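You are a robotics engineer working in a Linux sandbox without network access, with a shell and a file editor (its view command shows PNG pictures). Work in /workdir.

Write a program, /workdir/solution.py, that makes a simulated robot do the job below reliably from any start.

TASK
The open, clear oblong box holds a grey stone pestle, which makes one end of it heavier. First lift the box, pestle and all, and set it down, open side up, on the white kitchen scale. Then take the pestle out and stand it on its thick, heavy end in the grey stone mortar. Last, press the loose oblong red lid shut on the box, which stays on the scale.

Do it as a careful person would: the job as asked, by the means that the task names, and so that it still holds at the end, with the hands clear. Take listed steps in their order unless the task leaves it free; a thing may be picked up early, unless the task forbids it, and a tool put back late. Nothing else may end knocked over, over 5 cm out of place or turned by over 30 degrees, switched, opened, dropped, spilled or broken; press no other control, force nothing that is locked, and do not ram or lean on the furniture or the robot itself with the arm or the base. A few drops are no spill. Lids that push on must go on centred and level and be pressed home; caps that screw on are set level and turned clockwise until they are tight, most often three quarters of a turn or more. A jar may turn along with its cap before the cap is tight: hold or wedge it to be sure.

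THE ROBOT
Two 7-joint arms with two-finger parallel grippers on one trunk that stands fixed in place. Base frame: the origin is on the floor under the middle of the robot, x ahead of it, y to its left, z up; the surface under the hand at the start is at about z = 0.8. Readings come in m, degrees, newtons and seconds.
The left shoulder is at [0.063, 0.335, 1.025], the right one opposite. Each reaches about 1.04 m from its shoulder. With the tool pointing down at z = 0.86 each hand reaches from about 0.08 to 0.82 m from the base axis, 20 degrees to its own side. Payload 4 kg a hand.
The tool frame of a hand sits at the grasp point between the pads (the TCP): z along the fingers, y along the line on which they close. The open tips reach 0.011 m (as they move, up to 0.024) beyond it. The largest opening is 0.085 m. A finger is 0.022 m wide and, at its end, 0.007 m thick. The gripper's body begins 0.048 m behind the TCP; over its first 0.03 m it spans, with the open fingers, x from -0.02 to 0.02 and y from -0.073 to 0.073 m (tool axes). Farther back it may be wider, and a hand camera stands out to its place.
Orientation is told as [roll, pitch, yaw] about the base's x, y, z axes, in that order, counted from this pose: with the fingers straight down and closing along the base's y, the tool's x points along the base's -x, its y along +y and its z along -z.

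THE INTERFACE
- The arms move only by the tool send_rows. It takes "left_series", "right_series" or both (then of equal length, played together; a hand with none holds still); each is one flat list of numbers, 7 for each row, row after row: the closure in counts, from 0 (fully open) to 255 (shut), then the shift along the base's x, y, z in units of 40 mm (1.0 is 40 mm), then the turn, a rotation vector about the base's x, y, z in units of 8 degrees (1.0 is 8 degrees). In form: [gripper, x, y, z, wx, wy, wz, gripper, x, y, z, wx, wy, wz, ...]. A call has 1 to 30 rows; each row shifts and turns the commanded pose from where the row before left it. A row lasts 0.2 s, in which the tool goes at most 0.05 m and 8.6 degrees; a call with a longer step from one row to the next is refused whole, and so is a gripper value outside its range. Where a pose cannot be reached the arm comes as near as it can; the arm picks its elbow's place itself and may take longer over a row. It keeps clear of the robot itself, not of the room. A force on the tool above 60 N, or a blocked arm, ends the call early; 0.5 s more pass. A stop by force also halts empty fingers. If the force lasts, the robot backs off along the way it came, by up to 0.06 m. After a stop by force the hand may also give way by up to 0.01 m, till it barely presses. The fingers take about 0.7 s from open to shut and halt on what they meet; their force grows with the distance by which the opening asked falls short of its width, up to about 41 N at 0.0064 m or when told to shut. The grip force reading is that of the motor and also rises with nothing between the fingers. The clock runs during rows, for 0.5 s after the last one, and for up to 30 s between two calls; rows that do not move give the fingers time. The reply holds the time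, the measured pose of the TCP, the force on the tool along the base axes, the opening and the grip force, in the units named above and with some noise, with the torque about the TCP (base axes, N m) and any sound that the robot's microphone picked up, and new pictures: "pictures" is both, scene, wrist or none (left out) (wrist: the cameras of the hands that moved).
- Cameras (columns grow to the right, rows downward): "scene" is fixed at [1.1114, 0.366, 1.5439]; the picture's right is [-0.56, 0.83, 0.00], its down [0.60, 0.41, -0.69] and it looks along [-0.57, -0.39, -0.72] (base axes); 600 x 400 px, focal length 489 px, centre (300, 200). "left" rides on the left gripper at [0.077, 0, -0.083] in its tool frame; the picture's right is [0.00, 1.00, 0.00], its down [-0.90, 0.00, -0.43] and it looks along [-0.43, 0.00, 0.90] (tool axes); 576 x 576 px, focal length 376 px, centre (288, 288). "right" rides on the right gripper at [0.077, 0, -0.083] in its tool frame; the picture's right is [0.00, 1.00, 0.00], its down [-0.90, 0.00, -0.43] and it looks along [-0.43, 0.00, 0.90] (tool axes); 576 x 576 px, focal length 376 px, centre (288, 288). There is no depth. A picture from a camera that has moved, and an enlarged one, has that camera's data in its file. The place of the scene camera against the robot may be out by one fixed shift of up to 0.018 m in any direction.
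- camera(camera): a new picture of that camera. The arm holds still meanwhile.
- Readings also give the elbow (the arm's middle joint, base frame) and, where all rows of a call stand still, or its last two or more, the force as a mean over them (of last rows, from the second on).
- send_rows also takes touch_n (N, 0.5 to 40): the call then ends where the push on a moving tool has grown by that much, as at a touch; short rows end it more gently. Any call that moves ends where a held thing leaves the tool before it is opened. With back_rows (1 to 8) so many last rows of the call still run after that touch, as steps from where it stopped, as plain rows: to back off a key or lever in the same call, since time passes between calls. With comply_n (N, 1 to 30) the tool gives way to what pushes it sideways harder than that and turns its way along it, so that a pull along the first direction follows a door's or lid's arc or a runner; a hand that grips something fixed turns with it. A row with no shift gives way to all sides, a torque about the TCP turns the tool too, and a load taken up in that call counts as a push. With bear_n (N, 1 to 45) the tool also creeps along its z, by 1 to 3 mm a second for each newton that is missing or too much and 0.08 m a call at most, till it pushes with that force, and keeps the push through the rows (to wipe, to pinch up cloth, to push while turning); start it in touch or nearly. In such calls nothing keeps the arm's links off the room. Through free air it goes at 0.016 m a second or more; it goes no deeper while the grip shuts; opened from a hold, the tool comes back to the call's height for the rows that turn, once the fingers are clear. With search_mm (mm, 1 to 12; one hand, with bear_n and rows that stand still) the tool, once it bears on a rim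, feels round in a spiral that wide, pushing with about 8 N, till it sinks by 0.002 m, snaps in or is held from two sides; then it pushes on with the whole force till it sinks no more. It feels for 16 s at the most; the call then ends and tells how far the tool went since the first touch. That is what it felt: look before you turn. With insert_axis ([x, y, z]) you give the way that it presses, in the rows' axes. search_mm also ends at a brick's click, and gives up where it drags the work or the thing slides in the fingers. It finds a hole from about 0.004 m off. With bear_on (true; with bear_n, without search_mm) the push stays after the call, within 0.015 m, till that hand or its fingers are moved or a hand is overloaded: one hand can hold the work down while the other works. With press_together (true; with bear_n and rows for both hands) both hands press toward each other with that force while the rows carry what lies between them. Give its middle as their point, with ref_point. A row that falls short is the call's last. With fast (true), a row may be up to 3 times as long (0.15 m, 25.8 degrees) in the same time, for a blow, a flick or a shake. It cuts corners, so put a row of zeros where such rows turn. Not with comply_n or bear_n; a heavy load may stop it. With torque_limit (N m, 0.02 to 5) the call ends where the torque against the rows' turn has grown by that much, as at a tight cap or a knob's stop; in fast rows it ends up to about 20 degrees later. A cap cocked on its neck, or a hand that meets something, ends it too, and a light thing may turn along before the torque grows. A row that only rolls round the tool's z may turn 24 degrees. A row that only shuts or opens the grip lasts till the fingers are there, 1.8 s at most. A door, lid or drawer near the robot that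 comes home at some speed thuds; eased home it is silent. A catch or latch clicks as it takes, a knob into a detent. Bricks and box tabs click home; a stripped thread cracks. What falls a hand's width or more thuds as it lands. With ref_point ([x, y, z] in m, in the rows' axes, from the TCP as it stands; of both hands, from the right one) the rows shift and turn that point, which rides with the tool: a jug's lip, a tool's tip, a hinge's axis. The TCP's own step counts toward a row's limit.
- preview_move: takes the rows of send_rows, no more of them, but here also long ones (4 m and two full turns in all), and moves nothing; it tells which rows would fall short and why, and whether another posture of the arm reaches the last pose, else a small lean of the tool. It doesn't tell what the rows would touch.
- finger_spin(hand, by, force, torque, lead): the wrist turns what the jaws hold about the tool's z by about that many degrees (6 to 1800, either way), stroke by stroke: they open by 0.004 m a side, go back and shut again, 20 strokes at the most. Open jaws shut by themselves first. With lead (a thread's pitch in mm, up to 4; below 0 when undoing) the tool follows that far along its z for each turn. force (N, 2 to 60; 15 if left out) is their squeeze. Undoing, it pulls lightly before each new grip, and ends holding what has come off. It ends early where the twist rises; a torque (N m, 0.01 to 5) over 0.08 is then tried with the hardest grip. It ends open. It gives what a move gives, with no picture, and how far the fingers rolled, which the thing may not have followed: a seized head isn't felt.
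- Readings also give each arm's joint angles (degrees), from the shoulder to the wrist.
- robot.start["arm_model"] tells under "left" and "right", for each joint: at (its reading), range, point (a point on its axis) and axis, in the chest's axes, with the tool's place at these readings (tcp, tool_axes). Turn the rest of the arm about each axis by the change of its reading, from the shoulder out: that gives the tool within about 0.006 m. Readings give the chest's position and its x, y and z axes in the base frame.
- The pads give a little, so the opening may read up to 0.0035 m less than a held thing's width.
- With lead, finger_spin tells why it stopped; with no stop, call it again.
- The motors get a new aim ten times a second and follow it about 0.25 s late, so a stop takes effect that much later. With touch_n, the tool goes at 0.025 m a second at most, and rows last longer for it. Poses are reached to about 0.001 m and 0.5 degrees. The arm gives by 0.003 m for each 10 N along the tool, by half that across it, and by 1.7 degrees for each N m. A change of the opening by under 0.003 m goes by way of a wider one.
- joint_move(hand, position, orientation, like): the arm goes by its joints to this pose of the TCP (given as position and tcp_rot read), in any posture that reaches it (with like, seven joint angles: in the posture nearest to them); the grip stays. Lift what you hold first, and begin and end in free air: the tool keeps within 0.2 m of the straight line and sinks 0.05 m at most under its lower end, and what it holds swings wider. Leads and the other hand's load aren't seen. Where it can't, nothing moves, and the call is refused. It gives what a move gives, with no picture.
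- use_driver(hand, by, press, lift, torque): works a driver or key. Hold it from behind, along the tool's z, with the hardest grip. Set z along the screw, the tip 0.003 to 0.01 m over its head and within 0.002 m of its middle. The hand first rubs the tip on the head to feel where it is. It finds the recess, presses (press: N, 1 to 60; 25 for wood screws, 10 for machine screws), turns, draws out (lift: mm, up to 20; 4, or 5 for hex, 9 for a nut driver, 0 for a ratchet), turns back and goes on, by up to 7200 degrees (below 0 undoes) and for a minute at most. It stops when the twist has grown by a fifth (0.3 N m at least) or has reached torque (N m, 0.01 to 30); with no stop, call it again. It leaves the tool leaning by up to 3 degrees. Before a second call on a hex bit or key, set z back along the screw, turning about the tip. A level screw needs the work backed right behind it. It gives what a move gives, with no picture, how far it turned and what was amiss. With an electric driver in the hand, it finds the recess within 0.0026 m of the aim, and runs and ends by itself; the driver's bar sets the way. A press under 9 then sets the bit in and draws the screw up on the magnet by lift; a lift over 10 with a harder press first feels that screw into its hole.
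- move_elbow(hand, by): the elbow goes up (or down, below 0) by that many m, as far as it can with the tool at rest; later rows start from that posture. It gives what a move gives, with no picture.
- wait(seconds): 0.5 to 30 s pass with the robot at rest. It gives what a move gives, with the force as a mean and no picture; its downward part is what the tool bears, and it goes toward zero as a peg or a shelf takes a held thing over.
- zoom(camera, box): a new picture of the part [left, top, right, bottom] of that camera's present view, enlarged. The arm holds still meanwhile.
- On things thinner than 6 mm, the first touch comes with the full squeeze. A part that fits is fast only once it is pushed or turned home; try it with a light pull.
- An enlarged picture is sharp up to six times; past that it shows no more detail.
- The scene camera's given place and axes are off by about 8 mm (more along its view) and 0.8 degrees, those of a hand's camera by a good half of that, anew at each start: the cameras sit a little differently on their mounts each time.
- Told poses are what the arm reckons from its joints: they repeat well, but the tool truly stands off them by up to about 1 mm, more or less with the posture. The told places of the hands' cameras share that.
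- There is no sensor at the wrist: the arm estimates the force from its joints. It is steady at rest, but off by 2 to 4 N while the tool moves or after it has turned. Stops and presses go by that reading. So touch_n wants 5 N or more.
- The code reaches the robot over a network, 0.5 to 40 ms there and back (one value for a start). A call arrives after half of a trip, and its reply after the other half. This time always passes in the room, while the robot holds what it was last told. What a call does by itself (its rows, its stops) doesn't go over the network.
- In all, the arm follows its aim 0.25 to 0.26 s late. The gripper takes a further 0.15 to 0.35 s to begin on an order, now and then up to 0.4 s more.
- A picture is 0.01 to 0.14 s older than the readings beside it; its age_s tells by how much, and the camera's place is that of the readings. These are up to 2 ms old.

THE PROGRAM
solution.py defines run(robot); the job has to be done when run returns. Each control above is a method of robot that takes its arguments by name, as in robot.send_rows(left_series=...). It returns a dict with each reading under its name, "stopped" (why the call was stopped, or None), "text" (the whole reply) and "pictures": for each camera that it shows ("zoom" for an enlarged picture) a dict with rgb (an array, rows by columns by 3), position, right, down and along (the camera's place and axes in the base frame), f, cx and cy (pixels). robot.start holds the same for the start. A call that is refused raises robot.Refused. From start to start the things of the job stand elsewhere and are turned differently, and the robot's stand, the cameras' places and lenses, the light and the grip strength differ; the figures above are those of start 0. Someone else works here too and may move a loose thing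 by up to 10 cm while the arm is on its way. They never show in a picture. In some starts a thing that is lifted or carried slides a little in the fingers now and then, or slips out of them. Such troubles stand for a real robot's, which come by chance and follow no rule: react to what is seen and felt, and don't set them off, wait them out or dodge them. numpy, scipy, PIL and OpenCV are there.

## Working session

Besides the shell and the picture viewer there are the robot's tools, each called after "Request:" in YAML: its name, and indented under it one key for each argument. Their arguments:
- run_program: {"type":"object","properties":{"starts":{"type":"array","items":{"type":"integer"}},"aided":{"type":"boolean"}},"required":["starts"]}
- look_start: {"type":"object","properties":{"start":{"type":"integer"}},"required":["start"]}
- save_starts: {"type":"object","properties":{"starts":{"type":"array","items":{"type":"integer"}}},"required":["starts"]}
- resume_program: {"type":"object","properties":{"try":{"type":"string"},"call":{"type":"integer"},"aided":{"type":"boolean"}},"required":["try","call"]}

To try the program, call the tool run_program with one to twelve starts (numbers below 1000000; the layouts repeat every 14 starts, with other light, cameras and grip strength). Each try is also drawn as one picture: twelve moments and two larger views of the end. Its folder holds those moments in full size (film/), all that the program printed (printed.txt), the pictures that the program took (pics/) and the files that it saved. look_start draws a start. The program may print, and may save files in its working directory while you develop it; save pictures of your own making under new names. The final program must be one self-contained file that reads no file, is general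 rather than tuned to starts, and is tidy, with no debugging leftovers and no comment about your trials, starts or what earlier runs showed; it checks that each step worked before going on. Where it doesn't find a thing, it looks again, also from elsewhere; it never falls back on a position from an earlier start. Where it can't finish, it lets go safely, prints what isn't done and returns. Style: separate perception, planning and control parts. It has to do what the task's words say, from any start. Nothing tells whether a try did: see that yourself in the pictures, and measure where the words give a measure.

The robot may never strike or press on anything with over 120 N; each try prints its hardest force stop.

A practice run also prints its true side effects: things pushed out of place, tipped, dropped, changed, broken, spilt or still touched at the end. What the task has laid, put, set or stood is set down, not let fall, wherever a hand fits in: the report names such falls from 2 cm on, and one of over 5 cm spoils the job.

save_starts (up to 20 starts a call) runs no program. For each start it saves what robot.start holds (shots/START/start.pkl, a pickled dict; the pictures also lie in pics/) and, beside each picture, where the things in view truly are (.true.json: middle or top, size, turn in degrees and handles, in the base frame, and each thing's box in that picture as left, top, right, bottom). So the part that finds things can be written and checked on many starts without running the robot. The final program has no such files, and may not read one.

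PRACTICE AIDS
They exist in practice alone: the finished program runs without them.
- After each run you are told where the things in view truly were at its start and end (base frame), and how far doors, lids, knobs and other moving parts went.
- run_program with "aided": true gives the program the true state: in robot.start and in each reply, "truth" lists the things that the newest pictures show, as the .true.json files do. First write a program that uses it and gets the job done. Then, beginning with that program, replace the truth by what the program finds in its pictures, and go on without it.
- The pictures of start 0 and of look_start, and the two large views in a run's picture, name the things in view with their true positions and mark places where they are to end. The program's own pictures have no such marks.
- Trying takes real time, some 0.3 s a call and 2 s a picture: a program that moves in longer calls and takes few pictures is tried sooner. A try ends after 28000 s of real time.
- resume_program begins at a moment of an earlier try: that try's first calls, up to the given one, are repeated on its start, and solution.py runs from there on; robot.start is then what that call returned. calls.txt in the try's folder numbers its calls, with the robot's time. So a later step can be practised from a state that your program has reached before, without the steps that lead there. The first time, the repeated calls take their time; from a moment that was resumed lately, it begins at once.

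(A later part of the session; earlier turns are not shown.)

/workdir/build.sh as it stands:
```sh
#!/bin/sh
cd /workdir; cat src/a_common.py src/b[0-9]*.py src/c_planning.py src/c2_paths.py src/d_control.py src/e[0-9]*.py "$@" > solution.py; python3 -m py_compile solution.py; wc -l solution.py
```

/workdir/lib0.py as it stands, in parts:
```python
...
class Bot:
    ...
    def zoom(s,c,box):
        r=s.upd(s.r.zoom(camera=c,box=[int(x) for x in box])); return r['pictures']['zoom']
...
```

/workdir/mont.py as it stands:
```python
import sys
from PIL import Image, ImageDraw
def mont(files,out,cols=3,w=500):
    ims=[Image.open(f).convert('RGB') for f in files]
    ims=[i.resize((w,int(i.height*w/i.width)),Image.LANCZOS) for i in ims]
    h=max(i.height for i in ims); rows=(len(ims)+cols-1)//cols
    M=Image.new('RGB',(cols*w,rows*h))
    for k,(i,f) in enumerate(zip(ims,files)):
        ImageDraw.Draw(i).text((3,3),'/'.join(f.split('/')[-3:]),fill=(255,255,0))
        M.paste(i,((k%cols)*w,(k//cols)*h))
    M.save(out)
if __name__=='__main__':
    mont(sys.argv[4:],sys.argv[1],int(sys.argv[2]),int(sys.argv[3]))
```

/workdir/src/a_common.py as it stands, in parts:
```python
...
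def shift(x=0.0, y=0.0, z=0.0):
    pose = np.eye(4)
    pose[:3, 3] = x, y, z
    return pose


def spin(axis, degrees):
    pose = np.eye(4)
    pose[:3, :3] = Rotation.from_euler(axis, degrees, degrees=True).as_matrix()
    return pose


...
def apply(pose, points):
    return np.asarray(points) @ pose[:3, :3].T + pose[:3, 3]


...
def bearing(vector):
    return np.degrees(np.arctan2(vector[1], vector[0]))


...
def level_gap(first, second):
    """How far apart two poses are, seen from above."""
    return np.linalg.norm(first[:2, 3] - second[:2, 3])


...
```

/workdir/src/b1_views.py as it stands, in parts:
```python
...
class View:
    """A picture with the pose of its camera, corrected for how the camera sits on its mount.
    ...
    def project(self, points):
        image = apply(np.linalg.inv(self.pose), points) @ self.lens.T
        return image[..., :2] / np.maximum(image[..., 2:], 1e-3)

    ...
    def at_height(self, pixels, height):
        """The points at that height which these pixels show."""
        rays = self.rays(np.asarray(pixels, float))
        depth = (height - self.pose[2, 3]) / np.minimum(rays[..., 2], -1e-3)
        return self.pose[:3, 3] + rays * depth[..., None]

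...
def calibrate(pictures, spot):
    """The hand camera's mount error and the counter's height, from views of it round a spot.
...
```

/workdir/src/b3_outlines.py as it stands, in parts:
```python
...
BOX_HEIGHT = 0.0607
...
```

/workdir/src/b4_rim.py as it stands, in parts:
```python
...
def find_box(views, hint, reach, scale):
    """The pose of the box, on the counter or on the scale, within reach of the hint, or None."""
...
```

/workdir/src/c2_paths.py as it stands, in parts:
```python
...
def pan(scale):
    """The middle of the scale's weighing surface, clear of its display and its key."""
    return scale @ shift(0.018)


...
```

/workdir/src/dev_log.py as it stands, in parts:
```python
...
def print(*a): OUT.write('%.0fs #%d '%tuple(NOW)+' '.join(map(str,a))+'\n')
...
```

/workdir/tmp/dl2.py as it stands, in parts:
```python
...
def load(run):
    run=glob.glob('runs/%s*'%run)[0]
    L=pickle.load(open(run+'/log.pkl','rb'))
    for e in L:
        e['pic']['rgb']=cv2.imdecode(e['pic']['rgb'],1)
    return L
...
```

View /workdir/tmp/m.png

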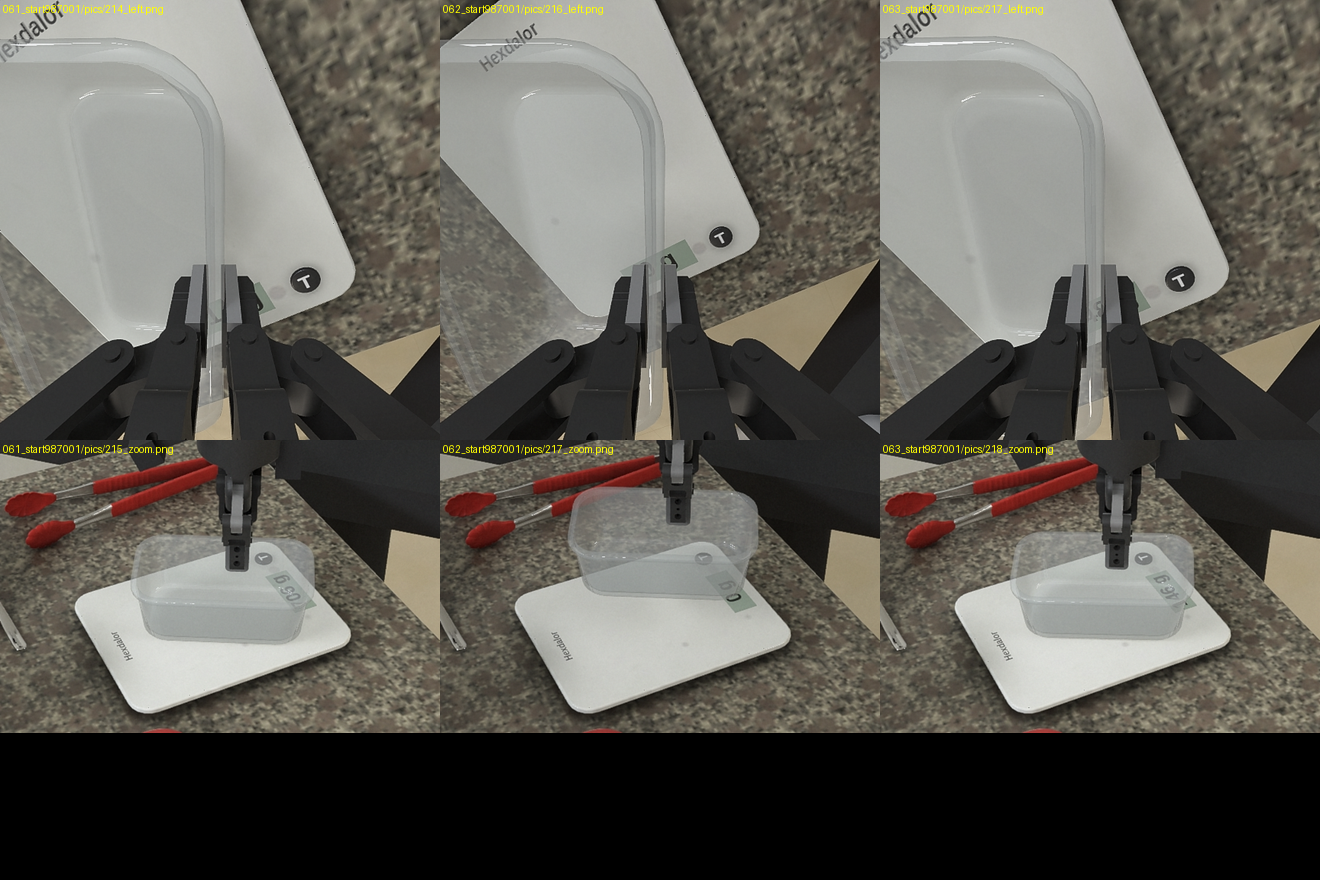

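```bash
cd /workdir && cat > tmp/h6.py <<'EOF'
exec(open('tmp/dl2.py').read())
import json
from PIL import Image
D='runs/060_start987001/pics/'
def pic(n,s='left'):
    p=D+'%03d_%s'%(n,s); d=json.load(open(p+'.json')); d['rgb']=np.array(Image.open(p+'.png').convert('RGB')); return d
ps=[pic(n) for n in (71,75,78,82)]
v=View(ps[0]); spot=v.at_height([288,288],0.8)
mount,counter=calibrate(ps,spot); print(counter)
scale=shift(0.5444,-0.007,0.818)@spin('z',-45)
hint=pan(scale)@shift(z=BOX_HEIGHT)@spin('z',150)
for ns in ((105,108),(112,115),(158,161),(168,171),(200,203),(206,),(226,229),(233,236),(246,),(268,271)):
    vs=[View(pic(n),mount,0.085) for n in ns]
    b=find_box(vs,hint,0.11,scale)
    print(ns,None if b is None else (b[:3,3],round(bearing(b[:3,0])),'off pan %.4f'%level_gap(b,pan(scale)), apply(np.linalg.inv(scale),b[:3,3])))
print('key',apply(np.linalg.inv(scale),[0.445,0.015,0.819]))
EOF
python3 tmp/h6.py; awk '$1>=72 && $1<=125' runs/060_start987001/calls.txt | awk '{printf "%s:%s:%s ", $1,$2,substr($4,1,4)}'; P=runs/060_start987001/pics; python3 mont.py tmp/m.png 4 340 $P/094_left.png $P/105_left.png $P/158_left.png $P/226_left.png 2>&1 | tail -1
```

```text
0.8003225408956927
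(105, 108) (array([ 0.557 , -0.0218,  0.8787]), 106, 'off pan 0.0021', array([ 0.0193, -0.0016,  0.0607]))
(112, 115) None
72:124.9:send 73:126.4:send 74:129.7:send 75:131.0:send 76:132.3:send 77:133.3:wait 78:133.3:came 79:137.6:send 80:140.3:send 81:141.2:send 82:143.3:send 83:145.8:send 84:147.7:join 85:149.2:send 86:150.2:wait 87:150.2:came 88:151.2:send 89:152.2:wait 90:152.2:came 91:162.3:join 92:163.3:wait 93:163.3:came 94:164.2:send 95:165.2:wait 96:165.2:came 97:170.3:join 98:171.3:wait 99:171.4:came 100:172.4:send 101:173.4:wait 102:173.4:came 103:180.5:join 104:184.8:join 105:186.1:send 106:187.6:send 107:189.9:send 108:191.2:send 109:193.1:send 110:196.1:join 111:198.8:join 112:200.3:send 113:206.2:send 114:207.3:send 115:208.4:send 116:210.5:send 117:212.7:send 118:214.8:join 119:216.1:send 120:217.1:wait 121:217.1:came 122:218.8:send 123:219.8:wait 124:219.8:came 125:229.1:join FileNotFoundError: [Errno 2] No such file or directory: 'runs/060_start987001/pics/158_left.png'Traceback (most recent call last):
  File "/workdir/tmp/h6.py", line 13, in <module>
    vs=[View(pic(n),mount,0.085) for n in ns]
             ~~~^^^
  File "/workdir/tmp/h6.py", line 6, in pic
    p=D+'%03d_%s'%(n,s); d=json.load(open(p+'.json')); d['rgb']=np.array(Image.open(p+'.png').convert('RGB')); return d
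                                     ~~~~^^^^^^^^^^^
FileNotFoundError: [Errno 2] No such file or directory: 'runs/060_start987001/pics/158_left.json'
```

```bash
cd /workdir && sed -i 's/for ns in .*/for ns in ((105,108),(168,),(171,),(168,171),(193,196),(200,203),(206,),(226,229),(233,236),(246,),(268,271),(276,279),(308,311)):/' tmp/h6.py && python3 tmp/h6.py; P=runs/060_start987001/pics; python3 mont.py tmp/m.png 4 340 $P/105_left.png $P/168_left.png $P/176_left.png $P/187_left.png $P/193_left.png $P/219_left.png $P/226_left.png $P/308_left.png
```

```text
0.8003225408956927
(105, 108) (array([ 0.557 , -0.0218,  0.8787]), 106, 'off pan 0.0021', array([ 0.0193, -0.0016,  0.0607]))
(168,) (array([ 0.5549, -0.0224,  0.8787]), 105, 'off pan 0.0034', array([ 0.0183, -0.0034,  0.0607]))
(171,) (array([ 0.5548, -0.0226,  0.8787]), 106, 'off pan 0.0037', array([ 0.0183, -0.0037,  0.0607]))
(168, 171) (array([ 0.5548, -0.0224,  0.8787]), 105, 'off pan 0.0035', array([ 0.0182, -0.0035,  0.0607]))
(193, 196) (array([0.5427, 0.0057, 0.8787]), 106, 'off pan 0.0292', array([-0.0102,  0.0078,  0.0607]))
(200, 203) (array([0.5426, 0.0053, 0.8787]), 106, 'off pan 0.0289', array([-0.01  ,  0.0075,  0.0607]))
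(206,) (array([0.5423, 0.0053, 0.8787]), 106, 'off pan 0.0291', array([-0.0102,  0.0073,  0.0607]))
(226, 229) (array([ 0.4846, -0.0138,  0.8787]), 112, 'off pan 0.0728', array([-0.0375, -0.0471,  0.0607]))
(233, 236) (array([ 0.4844, -0.0143,  0.8787]), 111, 'off pan 0.0730', array([-0.0373, -0.0476,  0.0607]))
(246,) (array([ 0.4843, -0.0131,  0.8787]), 112, 'off pan 0.0732', array([-0.0382, -0.0468,  0.0607]))
(268, 271) (array([ 0.5519, -0.0197,  0.8787]), 75, 'off pan 0.0052', array([ 0.0143, -0.0037,  0.0607]))
(276, 279) (array([ 0.5521, -0.0196,  0.8787]), 76, 'off pan 0.0050', array([ 0.0144, -0.0034,  0.0607]))
(308, 311) (array([ 0.5521, -0.0195,  0.8787]), 76, 'off pan 0.0051', array([ 0.0143, -0.0034,  0.0607]))
key [-0.0858 -0.0547  0.001 ]
```

View /workdir/tmp/m.png

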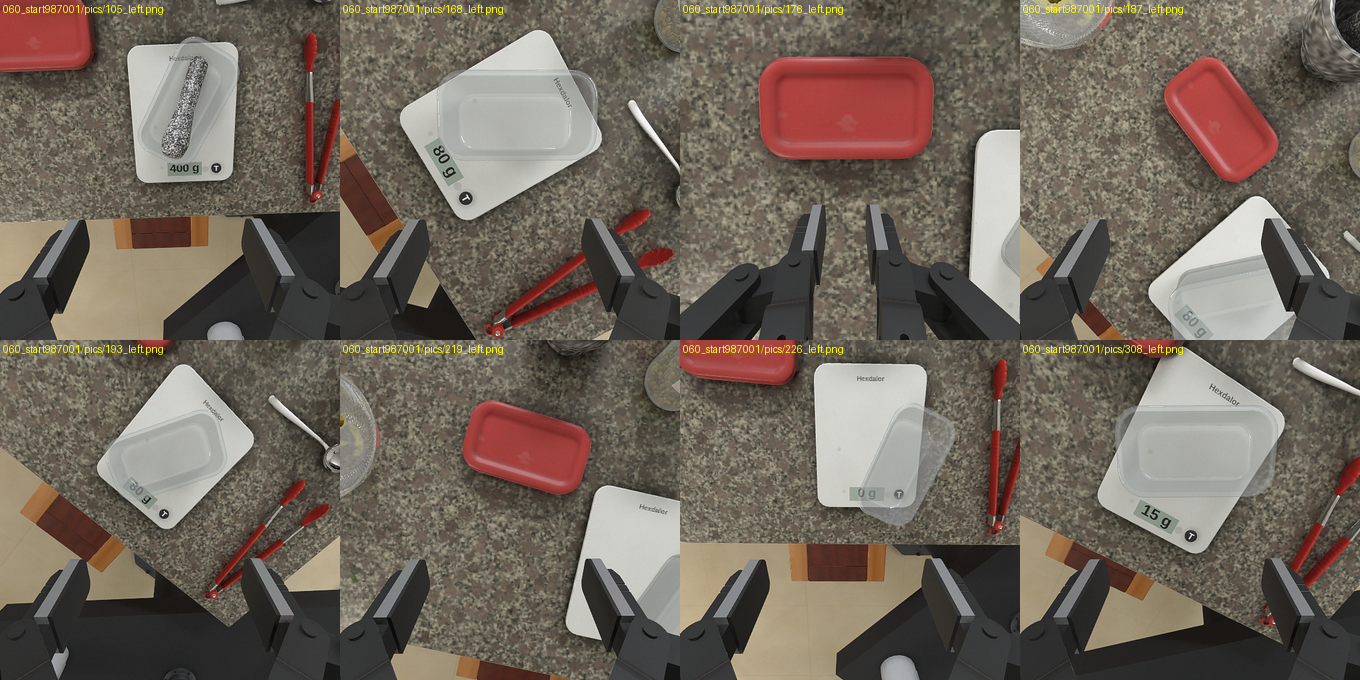

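```bash
cd /workdir
cat > src/dev_t.py <<'EOF'


def run(robot):
    s = robot.start
    print({k: s[k] for k in s if k.startswith("left_") and k[5:8] in ("pos", "tcp", "gri")}, s["stopped"])
    r = robot.camera(camera="scene")
    u, v = View(r["pictures"]["scene"]).project(np.array([[0.63, 0.0, 0.87]]))[0]
    robot.zoom(camera="scene", box=[int(max(0, u - 150)), int(max(0, v - 110)), int(min(600, u + 150)), int(min(400, v + 110))])
EOF
./build.sh src/dev_t.py
```

```text
1629 solution.py
```

Request:
resume_program:
  try: "060_start987001"
  call: 153
  aided: true

```text
start 987001: the program ran to its end; ended at 276 s after 2 calls; force stops 0; side effects: none; picture: runs/064_start987001/film.png
truly, at the start (base frame, m): food box middle [0.682, 0.19, 0.83], turned -139.0 degrees; kitchen scale pan top [0.557, -0.02, 0.818], turned -135.0 degrees; pestle middle [0.682, 0.188, 0.843], turned -130.0 degrees; mortar top [0.891, -0.119, 0.824], turned -55.0 degrees; tongs middle [0.382, -0.149, 0.815], turned -43.0 degrees; kitchen scale tare button middle [0.445, 0.015, 0.819], slid to -0.0 (shut 0.0, open 0.002); kitchen scale middle [0.544, -0.007, 0.809], turned -135.0 degrees; soup spoon middle [0.569, -0.23, 0.809], turned -131.0 degrees; bean tub lid middle [0.746, -0.202, 0.897], turned -135.0 degrees; leaf shred middle [0.759, 0.354, 0.801]; leaf shred middle [0.765, 0.345, 0.801]; bean tub middle [0.746, -0.202, 0.85], turned -135.0 degrees; steel mixing bowl middle [0.658, -0.375, 0.845], turned -135.0 degrees; lid middle [0.792, 0.057, 0.818], turned -135.0 degrees
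truly, at the end (base frame, m): food box middle [0.544, 0.006, 0.848], turned 105.0 degrees; kitchen scale pan top [0.557, -0.02, 0.818], turned -135.0 degrees; pestle middle [0.889, -0.118, 0.899], turned -42.0 degrees; mortar top [0.891, -0.119, 0.824], turned -55.0 degrees; kitchen scale middle [0.544, -0.007, 0.809], turned -135.0 degrees; bean tub lid middle [0.746, -0.202, 0.897], turned -135.0 degrees; lid middle [0.777, 0.036, 0.818], turned -139.0 degrees; bean tub middle [0.746, -0.202, 0.85], turned -135.0 degrees; kitchen scale tare button middle [0.445, 0.015, 0.819], slid to -0.0 (shut 0.0, open 0.002); mortar middle [0.891, -0.119, 0.845], turned -55.0 degrees; soup spoon middle [0.569, -0.23, 0.809], turned -131.0 degrees; tongs middle [0.382, -0.149, 0.815], turned -43.0 degrees; starch tub lid middle [0.863, -0.297, 0.897], turned -135.0 degrees; steel mixing bowl middle [0.658, -0.375, 0.845], turned -135.0 degrees; starch tub middle [0.863, -0.297, 0.85], turned -135.0 degrees; glass paste bowl middle [0.923, 0.257, 0.832], turned -135.0 degrees
truly, parts that move: kitchen scale tare button slides from 0 (shut) to 2 (open) mm: -0 at the start, -0 to -0 on the way, -0 at the end; top island drawer unit drawer slides from 0 (shut) to 475 (open) mm: 0 at the start, 0 to 0 on the way, 0 at the end; second island drawer unit drawer slides from 0 (shut) to 475 (open) mm: 0 at the start, 0 to 0 on the way, 0 at the end
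{'left_position': [0.6496, -0.0412, 0.949], 'left_tcp_rot': [3.0, 24.4, 162.9], 'left_grip_width': 0.0, 'left_grip_force': 35.0} stopped in row 10 (left hand): the held thing left the tool; the commanded pose is now the measured one
```

Request:
resume_program:
  try: "060_start987001"
  call: 152
  aided: true

```text
start 987001: the program ran to its end; ended at 273 s after 2 calls; force stops 0; side effects: food box/cap is still touched; picture: runs/065_start987001/film.png
truly, at the start (base frame, m): food box middle [0.682, 0.19, 0.83], turned -139.0 degrees; kitchen scale pan top [0.557, -0.02, 0.818], turned -135.0 degrees; pestle middle [0.682, 0.188, 0.843], turned -130.0 degrees; mortar top [0.891, -0.119, 0.824], turned -55.0 degrees; tongs middle [0.382, -0.149, 0.815], turned -43.0 degrees; kitchen scale tare button middle [0.445, 0.015, 0.819], slid to -0.0 (shut 0.0, open 0.002); kitchen scale middle [0.544, -0.007, 0.809], turned -135.0 degrees; soup spoon middle [0.569, -0.23, 0.809], turned -131.0 degrees; bean tub lid middle [0.746, -0.202, 0.897], turned -135.0 degrees; leaf shred middle [0.759, 0.354, 0.801]; leaf shred middle [0.765, 0.345, 0.801]; bean tub middle [0.746, -0.202, 0.85], turned -135.0 degrees; steel mixing bowl middle [0.658, -0.375, 0.845], turned -135.0 degrees; lid middle [0.792, 0.057, 0.818], turned -135.0 degrees
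truly, at the end (base frame, m): food box middle [0.556, -0.022, 0.848], turned 105.0 degrees; pestle middle [0.889, -0.118, 0.899], turned -42.0 degrees; mortar top [0.891, -0.119, 0.824], turned -55.0 degrees; lid middle [0.791, 0.055, 0.818], turned -135.0 degrees; kitchen scale middle [0.544, -0.007, 0.809], turned -135.0 degrees; mortar middle [0.891, -0.119, 0.845], turned -55.0 degrees; bean tub middle [0.746, -0.202, 0.85], turned -135.0 degrees; bean tub lid middle [0.746, -0.202, 0.897], turned -135.0 degrees; kitchen scale tare button middle [0.445, 0.015, 0.819], slid to -0.0 (shut 0.0, open 0.002); glass paste bowl middle [0.923, 0.257, 0.832], turned -135.0 degrees; soup spoon middle [0.569, -0.23, 0.809], turned -131.0 degrees; bean paste lump middle [0.955, 0.24, 0.812]; starch tub middle [0.863, -0.297, 0.85], turned -135.0 degrees; starch tub lid middle [0.863, -0.297, 0.897], turned -135.0 degrees; leaf shred middle [0.765, 0.345, 0.801]; bean paste lump middle [0.943, 0.276, 0.811]
truly, parts that move: kitchen scale tare button slides from 0 (shut) to 2 (open) mm: -0 at the start, -0 to -0 on the way, -0 at the end; top island drawer unit drawer slides from 0 (shut) to 475 (open) mm: 0 at the start, 0 to 0 on the way, 0 at the end; second island drawer unit drawer slides from 0 (shut) to 475 (open) mm: 0 at the start, 0 to 0 on the way, 0 at the end
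{'left_position': [0.7293, 0.0062, 0.8495], 'left_tcp_rot': [-0.3, 20.1, 134.9], 'left_grip_width': 0.0121, 'left_grip_force': 44.0} None
```

```bash
cd /workdir && python3 mont.py tmp/m.png 2 560 runs/06[45]_start987001/pics/*_zoom.png
```

```text
(no output)
```

View /workdir/tmp/m.png

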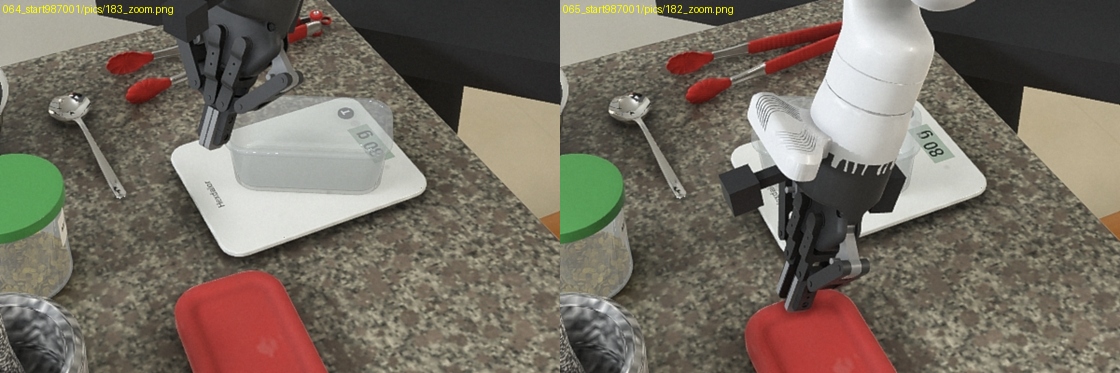

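```bash
cd /workdir && ./build.sh && cmp solution.py tmp/final_v3.py && echo same && wc -l src/*.py && cat src/e2_job.py
```

```text
1621 solution.py
same
  108 src/a_common.py
  152 src/b1_views.py
  178 src/b2_stereo.py
  118 src/b3_outlines.py
  103 src/b4_rim.py
  226 src/c2_paths.py
  139 src/c_planning.py
  155 src/d_control.py
  163 src/dev_collect.py
   68 src/dev_log.py
    2 src/dev_model.py
    8 src/dev_t.py
  156 src/e1_workplace.py
  286 src/e2_job.py
 1862 total


# ======================================================================================
# The job
# ======================================================================================

HOLDS = {"box": (0.004, 0.012), "pestle": (0.015, 0.04), "lid": (0.009, 0.015)}


def check_hold(hand, name):
    """The opening tells whether the fingers have the thing as they should."""
    thinnest, thickest = HOLDS[name]
    if not thinnest < hand.width < thickest:
        raise Trouble(f"the {name} is not firmly in the fingers (opening {hand.width:.4f} m)")


def put_back(hand, pick, lifted, posture=None):
    """Sets down what the hand still holds, if it can then where it was picked up, and lets go."""
    if hand.width > 0.004 and level_gap(hand.pose, pick) > 0.015:
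        try:
            hand.move(raised(hand.aimed, max(0, lifted[2, 3] - hand.aimed[2, 3])), slack=0.03)
            if posture is not None:
                hand.go(posture, 0)
            hand.move(lifted, speed=0.12)
        except Trouble as trouble:
            print(f"Putting back: {trouble}")
    if hand.width > 0.004:
        hand.feel(raised(hand.aimed, pick[2, 3] - hand.aimed[2, 3]), 9)
    hand.grip(hand.width + 0.016)


class Job:
    """The steps of the job. Each looks first, and returns True if it sees that it is done."""

    def __init__(self, robot):
        self.place = Workplace(robot)
        self.things = self.place.things
        self.lid_home = None
        self.nudges = 0
        self.pressed = False

    def get_bearings(self):
        self.place.glance()
        self.place.locate("scale")
        self.place.locate("mortar")
        return True

    def box_onto_scale(self):
        box = self.place.locate("box")
        self.things.setdefault("pestle", box)
        pestle = self.place.locate("pestle")
        if on_scale(box, self.things["scale"]):
            return True
        self.carry_box(box, pestle)
        return False

    def carry_box(self, box, pestle):
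        """Pinches a long wall of the box and sets it down in the middle of the scale's pan."""
        place = self.place
        scale = place.locate("scale")
        laden = level_gap(pestle, box) < 0.05
        load = pestle if laden else box
        obstacles = place.obstacles("mortar")
        options, costs = box_options(place.hands, box, load, scale, self.things["mortar"],
                                     obstacles, place.floor)
        paths = [box_path(box, spot, grip, place.floor) for spot, grip in options]
        route = best_route(place.hands, paths, laden * costs + crowding(paths, obstacles))
        place.check_camera(route.hand)
        hand = place.take_up(route)
        spot, grip = options[route.index]

        seen = find_box([hand.view()], box, 0.02, scale)
        if seen is None or level_gap(seen, box) > 0.01:
            raise Trouble("the box is not where it was")
        pick, lifted, over, down = box_path(like(seen, box), spot, grip, place.floor)[2:6]
        hand.grip(0.022)
        hand.move(lifted)
        if hand.feel(pick, 8) and apart(hand.pose, pick)[0] > 0.01:
            raise Trouble("the fingers met something on their way down the box's wall")
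        try:
            hand.grip(0)
            check_hold(hand, "box")
            hand.move(lifted, speed=0.1)
            check_hold(hand, "box")
            if hand.width > 0.0082 or hangs_low(hand.view(), hand.pose, grip, scale):
                raise Trouble("the box hangs too low in the fingers to clear the scale")
            hand.move(over, speed=0.15)
            hand.feel(raised(down, -0.002), 14)
        except Trouble:
            put_back(hand, pick, lifted)
            raise
        hand.grip(0.022)
        self.things["box"] = spot
        if laden:
            self.things["pestle"] = spot @ np.linalg.inv(box) @ pestle

    def pestle_into_mortar(self):
        mortar, pestle = self.place.locate("mortar"), self.place.locate("pestle")
        if stands_in(pestle, mortar):
            return True
        self.carry_pestle(pestle, mortar)
        return False

    def carry_pestle(self, pestle, mortar):
        """Takes the pestle crosswise, turns its thick end down and lowers it till it stands."""
        place = self.place
        grips = pestle_grips(pestle)
        picks = [pestle_pick_path(pestle @ grip, place.floor) for grip in grips]
        stands = pestle_stand_paths(grips[0], mortar, place.floor)
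        obstacles = place.obstacles("mortar")
        stand_costs = crowding(stands, obstacles)
        route = best_route(place.hands, picks, crowding(picks, obstacles), (stands, stand_costs))
        hand = place.take_up(route)

        _, facing, pick, lifted = picks[route.index]
        hand.grip(0.043)
        hand.move(facing, pick @ shift(z=-0.035))
        if hand.feel(pick, 8) and apart(hand.pose, pick)[0] > 0.008:
            hand.move(facing)
            raise Trouble("the fingers met something on their way to the pestle")
        posture = None
        try:
            hand.grip(0)
            check_hold(hand, "pestle")
            hand.move(lifted, speed=0.15)
            check_hold(hand, "pestle")
            posture = hand.posture
            route = best_route([hand], stands, stand_costs)
            hand.go(route.posture, place.floor)
            check_hold(hand, "pestle")
            _, over, down, _, _ = stands[route.index]
            hand.move(over, speed=0.12)
            touched = hand.feel(raised(down, -0.015), 9)
            check_hold(hand, "pestle")
            if not touched or hand.pose[2, 3] > down[2, 3] + 0.04:
                raise Trouble("the pestle did not come down on the mortar's floor")
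        except Trouble:
            put_back(hand, pick, lifted, posture)
            raise
        hand.grip(hand.width + 0.008)
        hand.grip(0.055)
        self.things["pestle"] = down @ np.linalg.inv(grips[0])
        hand.move(hand.aimed @ shift(z=-0.09), speed=0.07, slack=0.03)

    def lid_onto_box(self):
        """A lid that sits cocked on the box is nudged; if that fails, it is taken off again."""
        place = self.place
        lid, box = place.locate("lid"), self.things["box"]
        if seated(lid, box):
            return True
        if level_gap(lid, box) < 0.04 and lid[2, 3] > box[2, 3] - 0.01:
            if not is_level(lid) and self.nudges < 2:
                self.nudges += 1
                self.nudge(lid)
            else:
                self.carry_lid(lid, self.lid_home, onto_box=False)
            return False
        if self.lid_home is None:
            self.lid_home = levelled(lid, place.counter + LID_HEIGHT)
        self.nudges = 0
        box = place.locate("box")
        if on_scale(box, self.things["scale"]):
            self.carry_lid(lid, raised(box, LID_ON_RIM), onto_box=True)
        else:
            self.carry_box(box, self.things["pestle"])
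        return False

    def carry_lid(self, lid, seat, onto_box):
        """Pinches the lid's raised rim and takes it to the seat, on the box or on the counter."""
        place = self.place
        if is_level(lid) and abs(lid[2, 3] - place.counter - LID_HEIGHT) < 0.01:
            lid = levelled(lid, place.counter + LID_HEIGHT)
        way_to = hooking_on if onto_box else laying_down
        options, paths, costs = lid_options(lid, seat, way_to, place.obstacles("mortar", "pestle"),
                                            place.obstacles("box"), place.floor)
        route = best_route(place.hands, paths, costs)
        place.check_camera(route.hand)
        hand = place.take_up(route)
        lid, seat, grip = options[route.index]
        see_seat, see_lid = paths[route.index][1:3]

        if onto_box:
            seat = self.sight_seat(hand, see_seat, seat)
        hand.grip(0.024)
        hand.move(see_lid)
        lid = follow_lid(hand.view(), lid)
        if lid is None:
            raise Trouble("the lid is not where it was")
        pick, lifted, over, *way = lid_path(lid, way_to(seat), grip, place.floor)[3:-1]
        hand.move(raised(pick, 0.014))
        hand.feel(raised(pick, -0.002), 6)
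        try:
            hand.grip(0)
            check_hold(hand, "lid")
            hand.move(lifted, over)
            check_hold(hand, "lid")
        except Trouble:
            put_back(hand, pick, lifted)
            raise
        self.things["lid"] = seat
        hand.feel(way, 10, speed=0.015)
        hand.grip(0.02)

    def sight_seat(self, hand, station, seat):
        """The lid's seat on the box, as the hand that is to carry the lid sees it."""
        views = []
        for step in (-0.015, 0.015):
            hand.move(station @ shift(y=step))
            views.append(hand.view())
        box = find_box(views, raised(seat, -LID_ON_RIM), 0.02, self.things["scale"])
        if box is None or level_gap(box, seat) > 0.01:
            raise Trouble("the box is not where it was")
        self.things["box"] = box
        return raised(like(box, seat), LID_ON_RIM)

    def nudge(self, lid):
        """Pushes a cocked lid across, so that its high side drops over the rim."""
        paths = nudge_paths(lid, self.place.floor)
        route = best_route(self.place.hands, paths, np.resize([0, 0.5, 0.5], len(paths)))
        hand = self.place.take_up(route)
        _, start, end = paths[route.index]
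        hand.grip(0)
        hand.move(raised(start, 0.035))
        hand.feel(start, 6)
        hand.follow([end], 0.015)
        hand.move(start)

    def shut_box(self):
        """Done when the lid has been pressed and is then seen level and down on the rim."""
        if not self.lid_onto_box():
            self.pressed = False
            return False
        if not self.pressed:
            self.pressed = self.press_lid(self.things["lid"])
            return False
        if level_gap(self.things["lid"], pan(self.things["scale"])) > 0.04:
            raise Trouble("the box has slid toward the scale's edge")
        return True

    def press_lid(self, lid):
        """Presses on the middle of the lid; tells whether it bore the force.

        The push grows slowly and steadily, so that the lid has time to sink home.
        """
        place = self.place
        paths = press_paths(lid, place.floor)
        route = best_route(place.hands, paths, crowding(paths, place.obstacles("mortar", "pestle")))
        hand = place.take_up(route)
        touch = paths[route.index][1]
        hand.grip(0)
        hand.move(raised(touch, 0.013))
        hand.feel(raised(touch, -0.016), 25, speed=0.008)
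        if apart(hand.pose, touch)[0] > 0.007:
            raise Trouble("the fingers did not meet the lid at its height")
        force, sunk = hand.press(40)
        return force > 33 and sunk < 0.012

    def achieve(self, step, attempts):
        """Repeats a step till it sees that it is done."""
        for _ in range(attempts):
            try:
                if step():
                    return True
            except (Trouble, ValueError, cv2.error) as trouble:
                print(f"{step.__name__}: {trouble}")
        return False

    def withdraw(self):
        for hand in self.place.hands:
            try:
                hand.rise(self.place.floor)
            except Trouble as trouble:
                print(f"Withdrawing: {trouble}")


def run(robot):
    job = Job(robot)
    steps = [(job.get_bearings, 2, "finding the scale and the mortar"),
             (job.box_onto_scale, 7, "setting the box on the scale"),
             (job.pestle_into_mortar, 7, "standing the pestle in the mortar"),
             (job.shut_box, 16, "pressing the lid shut on the box"),
             (job.pestle_into_mortar, 4, "seeing that the pestle still stands")]
    while steps and job.achieve(*steps[0][:2]):
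        steps.pop(0)
    job.withdraw()
    print("Not done: " + "; ".join(step[2] for step in steps) if steps else "The job is done.")
```

```bash
cd /workdir && cat src/c2_paths.py && cat src/d_control.py
```

```text
Route = namedtuple("Route", "cost hand index posture")


def best_route(hands, paths, extra=0, then=None, fresh_camera=0):
    """The hand, the path and the first posture that cost least.

    `then` holds paths and their costs, one of which the same hand has to take afterwards;
    `fresh_camera` is the cost of a hand whose camera is not checked yet.
    """
    best = Route(np.inf, None, None, None)
    for hand in hands:
        costs, postures, _ = hand.arm.routes(paths, hand.posture)
        costs += extra + hand.handicap + fresh_camera * (hand.mount is None)
        if then:
            costs += (hand.arm.routes(then[0])[0] + then[1]).min()
        if costs.min() < best.cost:
            best = Route(costs.min(), hand, costs.argmin(), postures[costs.argmin()])
    if best.hand is None:
        raise Trouble("it is out of reach")
    return best


def crowding(paths, obstacles, balls=HAND_BALLS):
    """For each path, a cost that grows as the balls that ride on it pass close to obstacles."""
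    paths = np.asarray(paths)
    starts, ends = paths[:, :-1].reshape(-1, 4, 4), paths[:, 1:].reshape(-1, 4, 4)
    poses = np.array([between(starts, ends, share) for share in np.linspace(0, 1, 6)])
    centres = balls[:, :3] @ np.swapaxes(poses[..., :3, :3], -1, -2) + poses[..., None, :3, 3]
    gaps = KDTree(obstacles).query(centres, distance_upper_bound=0.1)[0] - balls[:, 3]
    gaps = gaps.reshape(6, len(paths), -1, len(balls)).min((0, 2))
    return 4 * (np.maximum(0, 1 - gaps / 0.03) ** 2).sum(1)


def overhead(pose, floor):
    """The pose, raised till all of the hand is above the floor."""
    return raised(pose, max(0, floor - apply(pose, HAND_OUTLINE)[:, 2].min()))


def parking_paths(arm):
    """Places beside the arm's own shoulder, out of the other arm's way."""
    spot = shift(*arm.shoulder) @ shift(0.2, np.copysign(0.17, arm.shoulder[1]), 0.13)
    return [[spot @ aim(heading, 0)] for heading in range(0, 360, 45)]


def calibration_paths(spot):
    """Views of one spot from different sides and distances."""
    stations = ((0.3, -55, 0, 0), (0.45, 0, 18, 12), (0.31, 0, -18, -12), (0.45, 55, 0, 0))
    return [[looking_at(spot, distance, aim(heading, 0) @ spin("xyz", [roll, 9 + pitch, yaw]))
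             for distance, yaw, pitch, roll in stations] for heading in range(0, 360, 30)]


def stereo_paths(target, distance, slant, floor):
    """Pairs of poses side by side that look at the target, best at that slant, and their costs."""
    step = shift(y=0.0075 + distance / 16)
    paths, costs = [], []
    for lean in (0, 15, 30, 45):
        for heading in bearing(target) + np.array([-35, 0, 35] if lean else [0]):
            for turn in range(0, 360, 45):
                pose = looking_at(target, distance, aim(heading, lean) @ spin("yz", [9, turn]))
                pose = overhead(pose, floor)
                paths.append([pose @ np.linalg.inv(step), pose @ step])
                too_high = apart(pose, looking_at(target, distance, pose))[0]
                costs.append(abs(lean - slant) / 30 + 20 * too_high)
    return paths, np.array(costs)


def box_grip(box, pestle, flip):
    """The tool in the box's frame, astride the long wall by the pestle's weight and clear of it."""
    weight, thick_end = apply(np.linalg.inv(box) @ pestle, [[0.014, 0, 0], [0.05, 0, 0]])
    return shift(0.8 * weight[0], -np.copysign(0.041, thick_end[1]), -0.007) @ aim(flip, 0)


def box_path(box, spot, grip, floor):
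    """Viewing the box, over it, at it, lifted, over the spot, down on it, and clear again."""
    pick, place = box @ grip, spot @ grip
    lifted = raised(pick, 0.056)
    return [overhead(looking_at(box[:3, 3], 0.24, pick), floor), lifted, pick, lifted,
            raised(place, lifted[2, 3] - place[2, 3]), place, overhead(place, floor)]


def pestle_grips(pestle):
    """The tool in the pestle's frame: from above if it lies, from any side if it is propped up."""
    propped = pestle[2, 0] < -0.6
    hold = shift(-0.035 if propped else -0.005) @ aim(0, 16) @ shift(z=-0.0125)
    return [spin("x", roll) @ hold for roll in (range(0, 360, 20) if propped else [0])]


def pestle_pick_path(pick, floor):
    """Over the pestle, facing it, at it, and lifted."""
    facing = pick @ shift(z=-0.07)
    return [overhead(facing, floor), facing, pick, overhead(pick, floor + 0.02)]


def pestle_stand_paths(grip, mortar, floor):
    """For each heading: behind the mortar, over it, in it, backed off, and clear again."""
    paths = []
    for heading in bearing(mortar[:3, 3]) + np.arange(105, 256, 5):
        upright = shift(z=PESTLE_HALF - MORTAR_DEPTH) @ spin("z", heading) @ spin("y", 90)
        place = mortar @ upright @ grip
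        place[:2, 3] -= 0.008 * unit(place[:2, 2])
        back = place @ shift(z=-0.09)
        paths.append([overhead(back, floor), raised(place, MORTAR_DEPTH + 0.045), place, back,
                      overhead(back, floor)])
    return paths


def box_options(hands, box, pestle, scale, mortar, obstacles, floor):
    """Spots on the scale with ways to grip the box; the costs count the pestle's way out too."""
    grip = pestle_grips(pestle)[0]
    spots = [pan(scale) @ shift(z=BOX_HEIGHT) @ spin("z", yaw) for yaw in range(0, 360, 30)]
    picks = [pestle_pick_path(spot @ np.linalg.inv(box) @ pestle @ grip, floor) for spot in spots]
    stands = pestle_stand_paths(grip, mortar, floor)
    onward = np.min([hand.arm.routes(picks)[0] + crowding(picks, obstacles) + hand.handicap
                     + (hand.arm.routes(stands)[0] + crowding(stands, obstacles)).min()
                     for hand in hands], axis=0)
    options = [(spot, box_grip(box, pestle, flip)) for spot in spots for flip in (0, 180)]
    return options, np.repeat(np.minimum(onward, 30), 2)


def pan(scale):
    """The middle of the scale's weighing surface, clear of its display and its key."""
    return scale @ shift(0.018)


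def lid_grip(heading, lean):
    """The tool in the lid's frame, astride the raised rim of the short end toward x."""
    depth = LID_RECESS - 0.011 * abs(np.sin(np.radians(lean)))
    return shift(0.079, 0, -depth) @ aim(heading, lean) @ shift(z=-FINGER_TIP)


def hooking_on(seat):
    """The lid's way onto the box, which leaves little play.

    Tilted, the lid hooks its far end over the rim, then one side. It keeps drawing the box along
    while it comes down, so that all of the play is on the side that is still to go on.
    """
    #          along    across   above  roll  pitch
    stages = [(-0.005, -0.0045, 0.042, 8, -7),
              (-0.005, -0.0045, 0.02, 8, -7),
              (0.002, -0.0045, 0.02, 8, -7),
              (0.004, -0.0045, 0.01, 8, 0),
              (0.004, 0.0025, 0.01, 8, 0),
              (0.004, 0.0055, 0.0, 0, 0)]
    return [seat @ shift(along, across, above - LID_SKIRT) @ spin("xy", angles) @ shift(z=LID_SKIRT)
            for along, across, above, *angles in stages]


def laying_down(seat):
    """The lid's way onto the counter."""
    return [raised(seat, 0.1), seat]


def lid_path(lid, way, grip, floor):
    """Over the way's end, viewing that, viewing the lid, at it, lifted, the way, and clear."""
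    pick, place = lid @ grip, way[-1] @ grip
    see_place, see_lid = looking_at(way[-1][:3, 3], 0.22, place), looking_at(lid[:3, 3], 0.22, pick)
    lifted = raised(pick, max(way[0][2, 3] - lid[2, 3] - 0.01, 0.035))
    return [overhead(see_place, floor), see_place, see_lid, pick, lifted,
            *(pose @ grip for pose in way), overhead(place, floor)]


def lid_options(lid, seat, way_to, bystanders, box, floor):
    """Ways to take the lid to the seat, as (lid, seat, grip), with their paths and costs.

    The lid and the seat are turned so that x points to the end that is held.
    """
    options, paths, costs = [], [], []
    leans = (0, -10, 10, -20, 20, -30)
    for lean, heading, end, turn in product(leans, (90, 270), (0, 180), (0, 180)):
        start, goal, grip = lid @ spin("z", end), seat @ spin("z", turn), lid_grip(heading, lean)
        path = lid_path(start, way_to(goal), grip, floor)
        distance, angle = apart(path[4], path[5])
        options.append((start, goal, grip))
        paths.append(path)
        costs.append(abs(lean) / 15 + abs(lean + 9) / 40 + 2 * distance + angle / 90
                     + crowding([path[4:6]], bystanders, lid_balls(grip))[0])
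    return options, paths, costs + crowding(paths, np.vstack([bystanders, box]))


def lid_balls(grip):
    """Balls at the corners of the held lid, in the tool's frame."""
    corners = apply(np.linalg.inv(grip), oblong(0.15, 0.078, 0, -0.015)[::8])
    return np.insert(corners, 3, 0.012, axis=1)


def nudge_paths(lid, floor):
    """Pushes with shut fingers on the side of a cocked lid that hangs low."""
    sides = [lid @ spin("z", turn) @ shift(half + 0.007, 0, -0.012)
             for turn, half in zip((0, 90, 180, 270), (0.0856, 0.049) * 2)]
    edge = min(sides, key=lambda side: side[2, 0])
    level = shift(*edge[:3, 3]) @ spin("z", bearing(edge[:3, 0]))
    paths = []
    for heading in (90, 270):
        for lean in (0, -15, 15):
            start, end = (level @ shift(out) @ aim(heading, lean) @ shift(z=-FINGER_TIP)
                          for out in (0.008, -0.005))
            paths.append([overhead(start, floor), start, end])
    return paths


def press_paths(lid, floor):
    """Down onto the middle of the lid with shut fingers."""
    spot = shift(*lid[:3, 3]) @ shift(z=FINGER_TIP - LID_RECESS)
    poses = [spot @ aim(heading, 0) for heading in range(0, 360, 45)]
    return [[overhead(pose, floor), pose] for pose in poses]


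def on_scale(box, scale):
    return level_gap(box, pan(scale)) < 0.025 and abs(box[2, 3] - scale[2, 3] - BOX_HEIGHT) < 0.005


def stands_in(pestle, mortar):
    foot = apply(np.linalg.inv(mortar) @ pestle, [PESTLE_HALF, 0, 0])
    on_floor = np.linalg.norm(foot[:2]) < 0.035 and foot[2] < 0.03 - MORTAR_DEPTH
    return on_floor and pestle[2, 0] < -0.97


def is_level(lid):
    return tilt(lid) < 3.5


def seated(lid, box):
    proud = lid[2, 3] - box[2, 3] - LID_ON_RIM
    return is_level(lid) and level_gap(lid, box) < 0.03 and -0.005 < proud < 0.003


# ======================================================================================
# Control
# ======================================================================================

FULL_OPENING = 0.0853


class Link:
    """The robot and its latest readings."""

    def __init__(self, robot):
        self.robot = robot
        self.readings = dict(robot.start)

    def call(self, name, **arguments):
        try:
            reply = getattr(self.robot, name)(**arguments)
        except self.robot.Refused as refusal:
            raise Trouble(f"{name} was refused: {refusal}") from refusal
        self.readings.update(reply)
        return reply


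class Hand:
    """One arm with its gripper and its camera."""

    def __init__(self, link, side):
        self.link, self.side = link, side
        self.arm = Arm(link.robot.start, side)
        self.closure = 0
        self.mount = None
        self.parked = False
        self.aimed = self.pose

    def reading(self, name):
        return np.array(self.link.readings[f"{self.side}_{name}"])

    @property
    def pose(self):
        return shift(*self.reading("position")) @ spin("xyz", self.reading("tcp_rot")) @ TOOL_DOWN

    @property
    def posture(self):
        return self.reading("joint angles")

    @property
    def width(self):
        return float(self.reading("grip_width"))

    @property
    def handicap(self):
        """What it costs to turn to this hand."""
        return 0.3 * self.parked + 0.3 * (self.mount is None)

    def send(self, rows, **options):
        series = [float(value) for row in rows for value in row]
        return self.link.call("send_rows", **{f"{self.side}_series": series}, **options)

    def grip(self, opening):
        self.closure = round(255 * (1 - min(opening, FULL_OPENING) / FULL_OPENING))
        self.send([[self.closure, 0, 0, 0, 0, 0, 0]])

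    def rows(self, poses, speed):
        """Rows through the poses in straight lines, easing into and out of each."""
        rows, start = [], self.aimed
        for end in poses:
            offset, turn = difference(start, end)
            distance, angle = apart(start, end)
            length = max(distance / (0.2 * speed), angle / 8, 1e-6)
            if length > 2:
                count = int(np.ceil(length)) + 1
                shares = np.r_[0.5, np.ones(count - 2), 0.5]
            else:
                shares = np.ones(int(np.ceil(length)))
            for share in shares / shares.sum():
                rows.append([self.closure, *(share * offset / 0.04), *(share * turn / 8)])
            start = end
        return rows

    def follow(self, poses, speed, **options):
        """Goes through the poses in straight lines; returns why it was stopped, if it was."""
        rows = self.rows(poses, speed)
        for first in range(0, len(rows), 30):
            stopped = self.send(rows[first:first + 30], **options)["stopped"]
            if stopped:
                self.aimed = self.pose
                return stopped
        self.aimed = poses[-1]
        return None

    def move(self, *poses, speed=0.2, slack=0.01):
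        """Goes through the poses in free air, and checks that it got there."""
        stopped = self.follow(poses, speed)
        if stopped:
            raise Trouble(f"the {self.side} hand was {stopped}")
        distance, angle = apart(self.pose, poses[-1])
        if distance > slack or angle > 4:
            self.aimed = self.pose
            raise Trouble(f"the {self.side} hand fell {distance:.3f} m, {angle:.0f} degrees short")

    def feel(self, pose, force, speed=0.022):
        """Creeps toward the pose, or through poses; tells whether a touch kept it from the end."""
        if self.follow(np.reshape(pose, (-1, 4, 4)), speed, touch_n=force):
            return True
        held_back = apart(self.pose, self.aimed)[0] > 0.006
        if held_back:
            self.follow([between(self.aimed, self.pose, 0.6)], speed)
        return held_back

    def press(self, force):
        """Bears down with that force and lifts off; gives the force felt and how far it sank."""
        start = self.pose
        self.send([[self.closure, 0, 0, 0, 0, 0, 0]] * 12, bear_n=force)
        felt, sunk = np.linalg.norm(self.reading("wrist_force")), apart(start, self.pose)[0]
        self.follow([raised(self.aimed, 0.06)], 0.1)
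        self.aimed = self.pose
        return felt, sunk

    def rise(self, floor):
        """Goes straight up till all of the hand is above the floor."""
        goal = overhead(self.aimed, floor)
        if apart(goal, self.aimed)[0] > 0.005 and self.follow([goal], 0.15):
            self.move(goal, speed=0.1, slack=0.05)

    def go(self, posture, floor):
        """Goes to the posture by its joints, with the hand above the floor."""
        self.rise(floor)
        for hop in self.arm.transit(self.posture, posture, floor):
            self.hop(hop)

    def hop(self, posture, splits=2):
        """One move by the joints; if that is refused, two shorter ones."""
        pose = self.arm.forward(posture[None])[0][0]
        angles = Rotation.from_matrix((pose @ TOOL_DOWN)[:3, :3]).as_euler("xyz", degrees=True)
        try:
            reply = self.link.call("joint_move", hand=self.side, position=pose[:3, 3].tolist(),
                                   orientation=angles.tolist(), like=posture.tolist())
        except Trouble:
            if not splits:
                raise
            self.hop((self.posture + posture) / 2, splits - 1)
            self.hop(posture, splits - 1)
        else:
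            self.aimed = self.pose if reply["stopped"] else pose
            if reply["stopped"]:
                raise Trouble(f"the {self.side} hand was stopped: {reply['stopped']}")

    def picture(self):
        self.link.call("wait", seconds=0.5)
        return self.link.call("camera", camera=self.side)["pictures"][self.side]

    def view(self):
        return View(self.picture(), self.mount, self.width)
```

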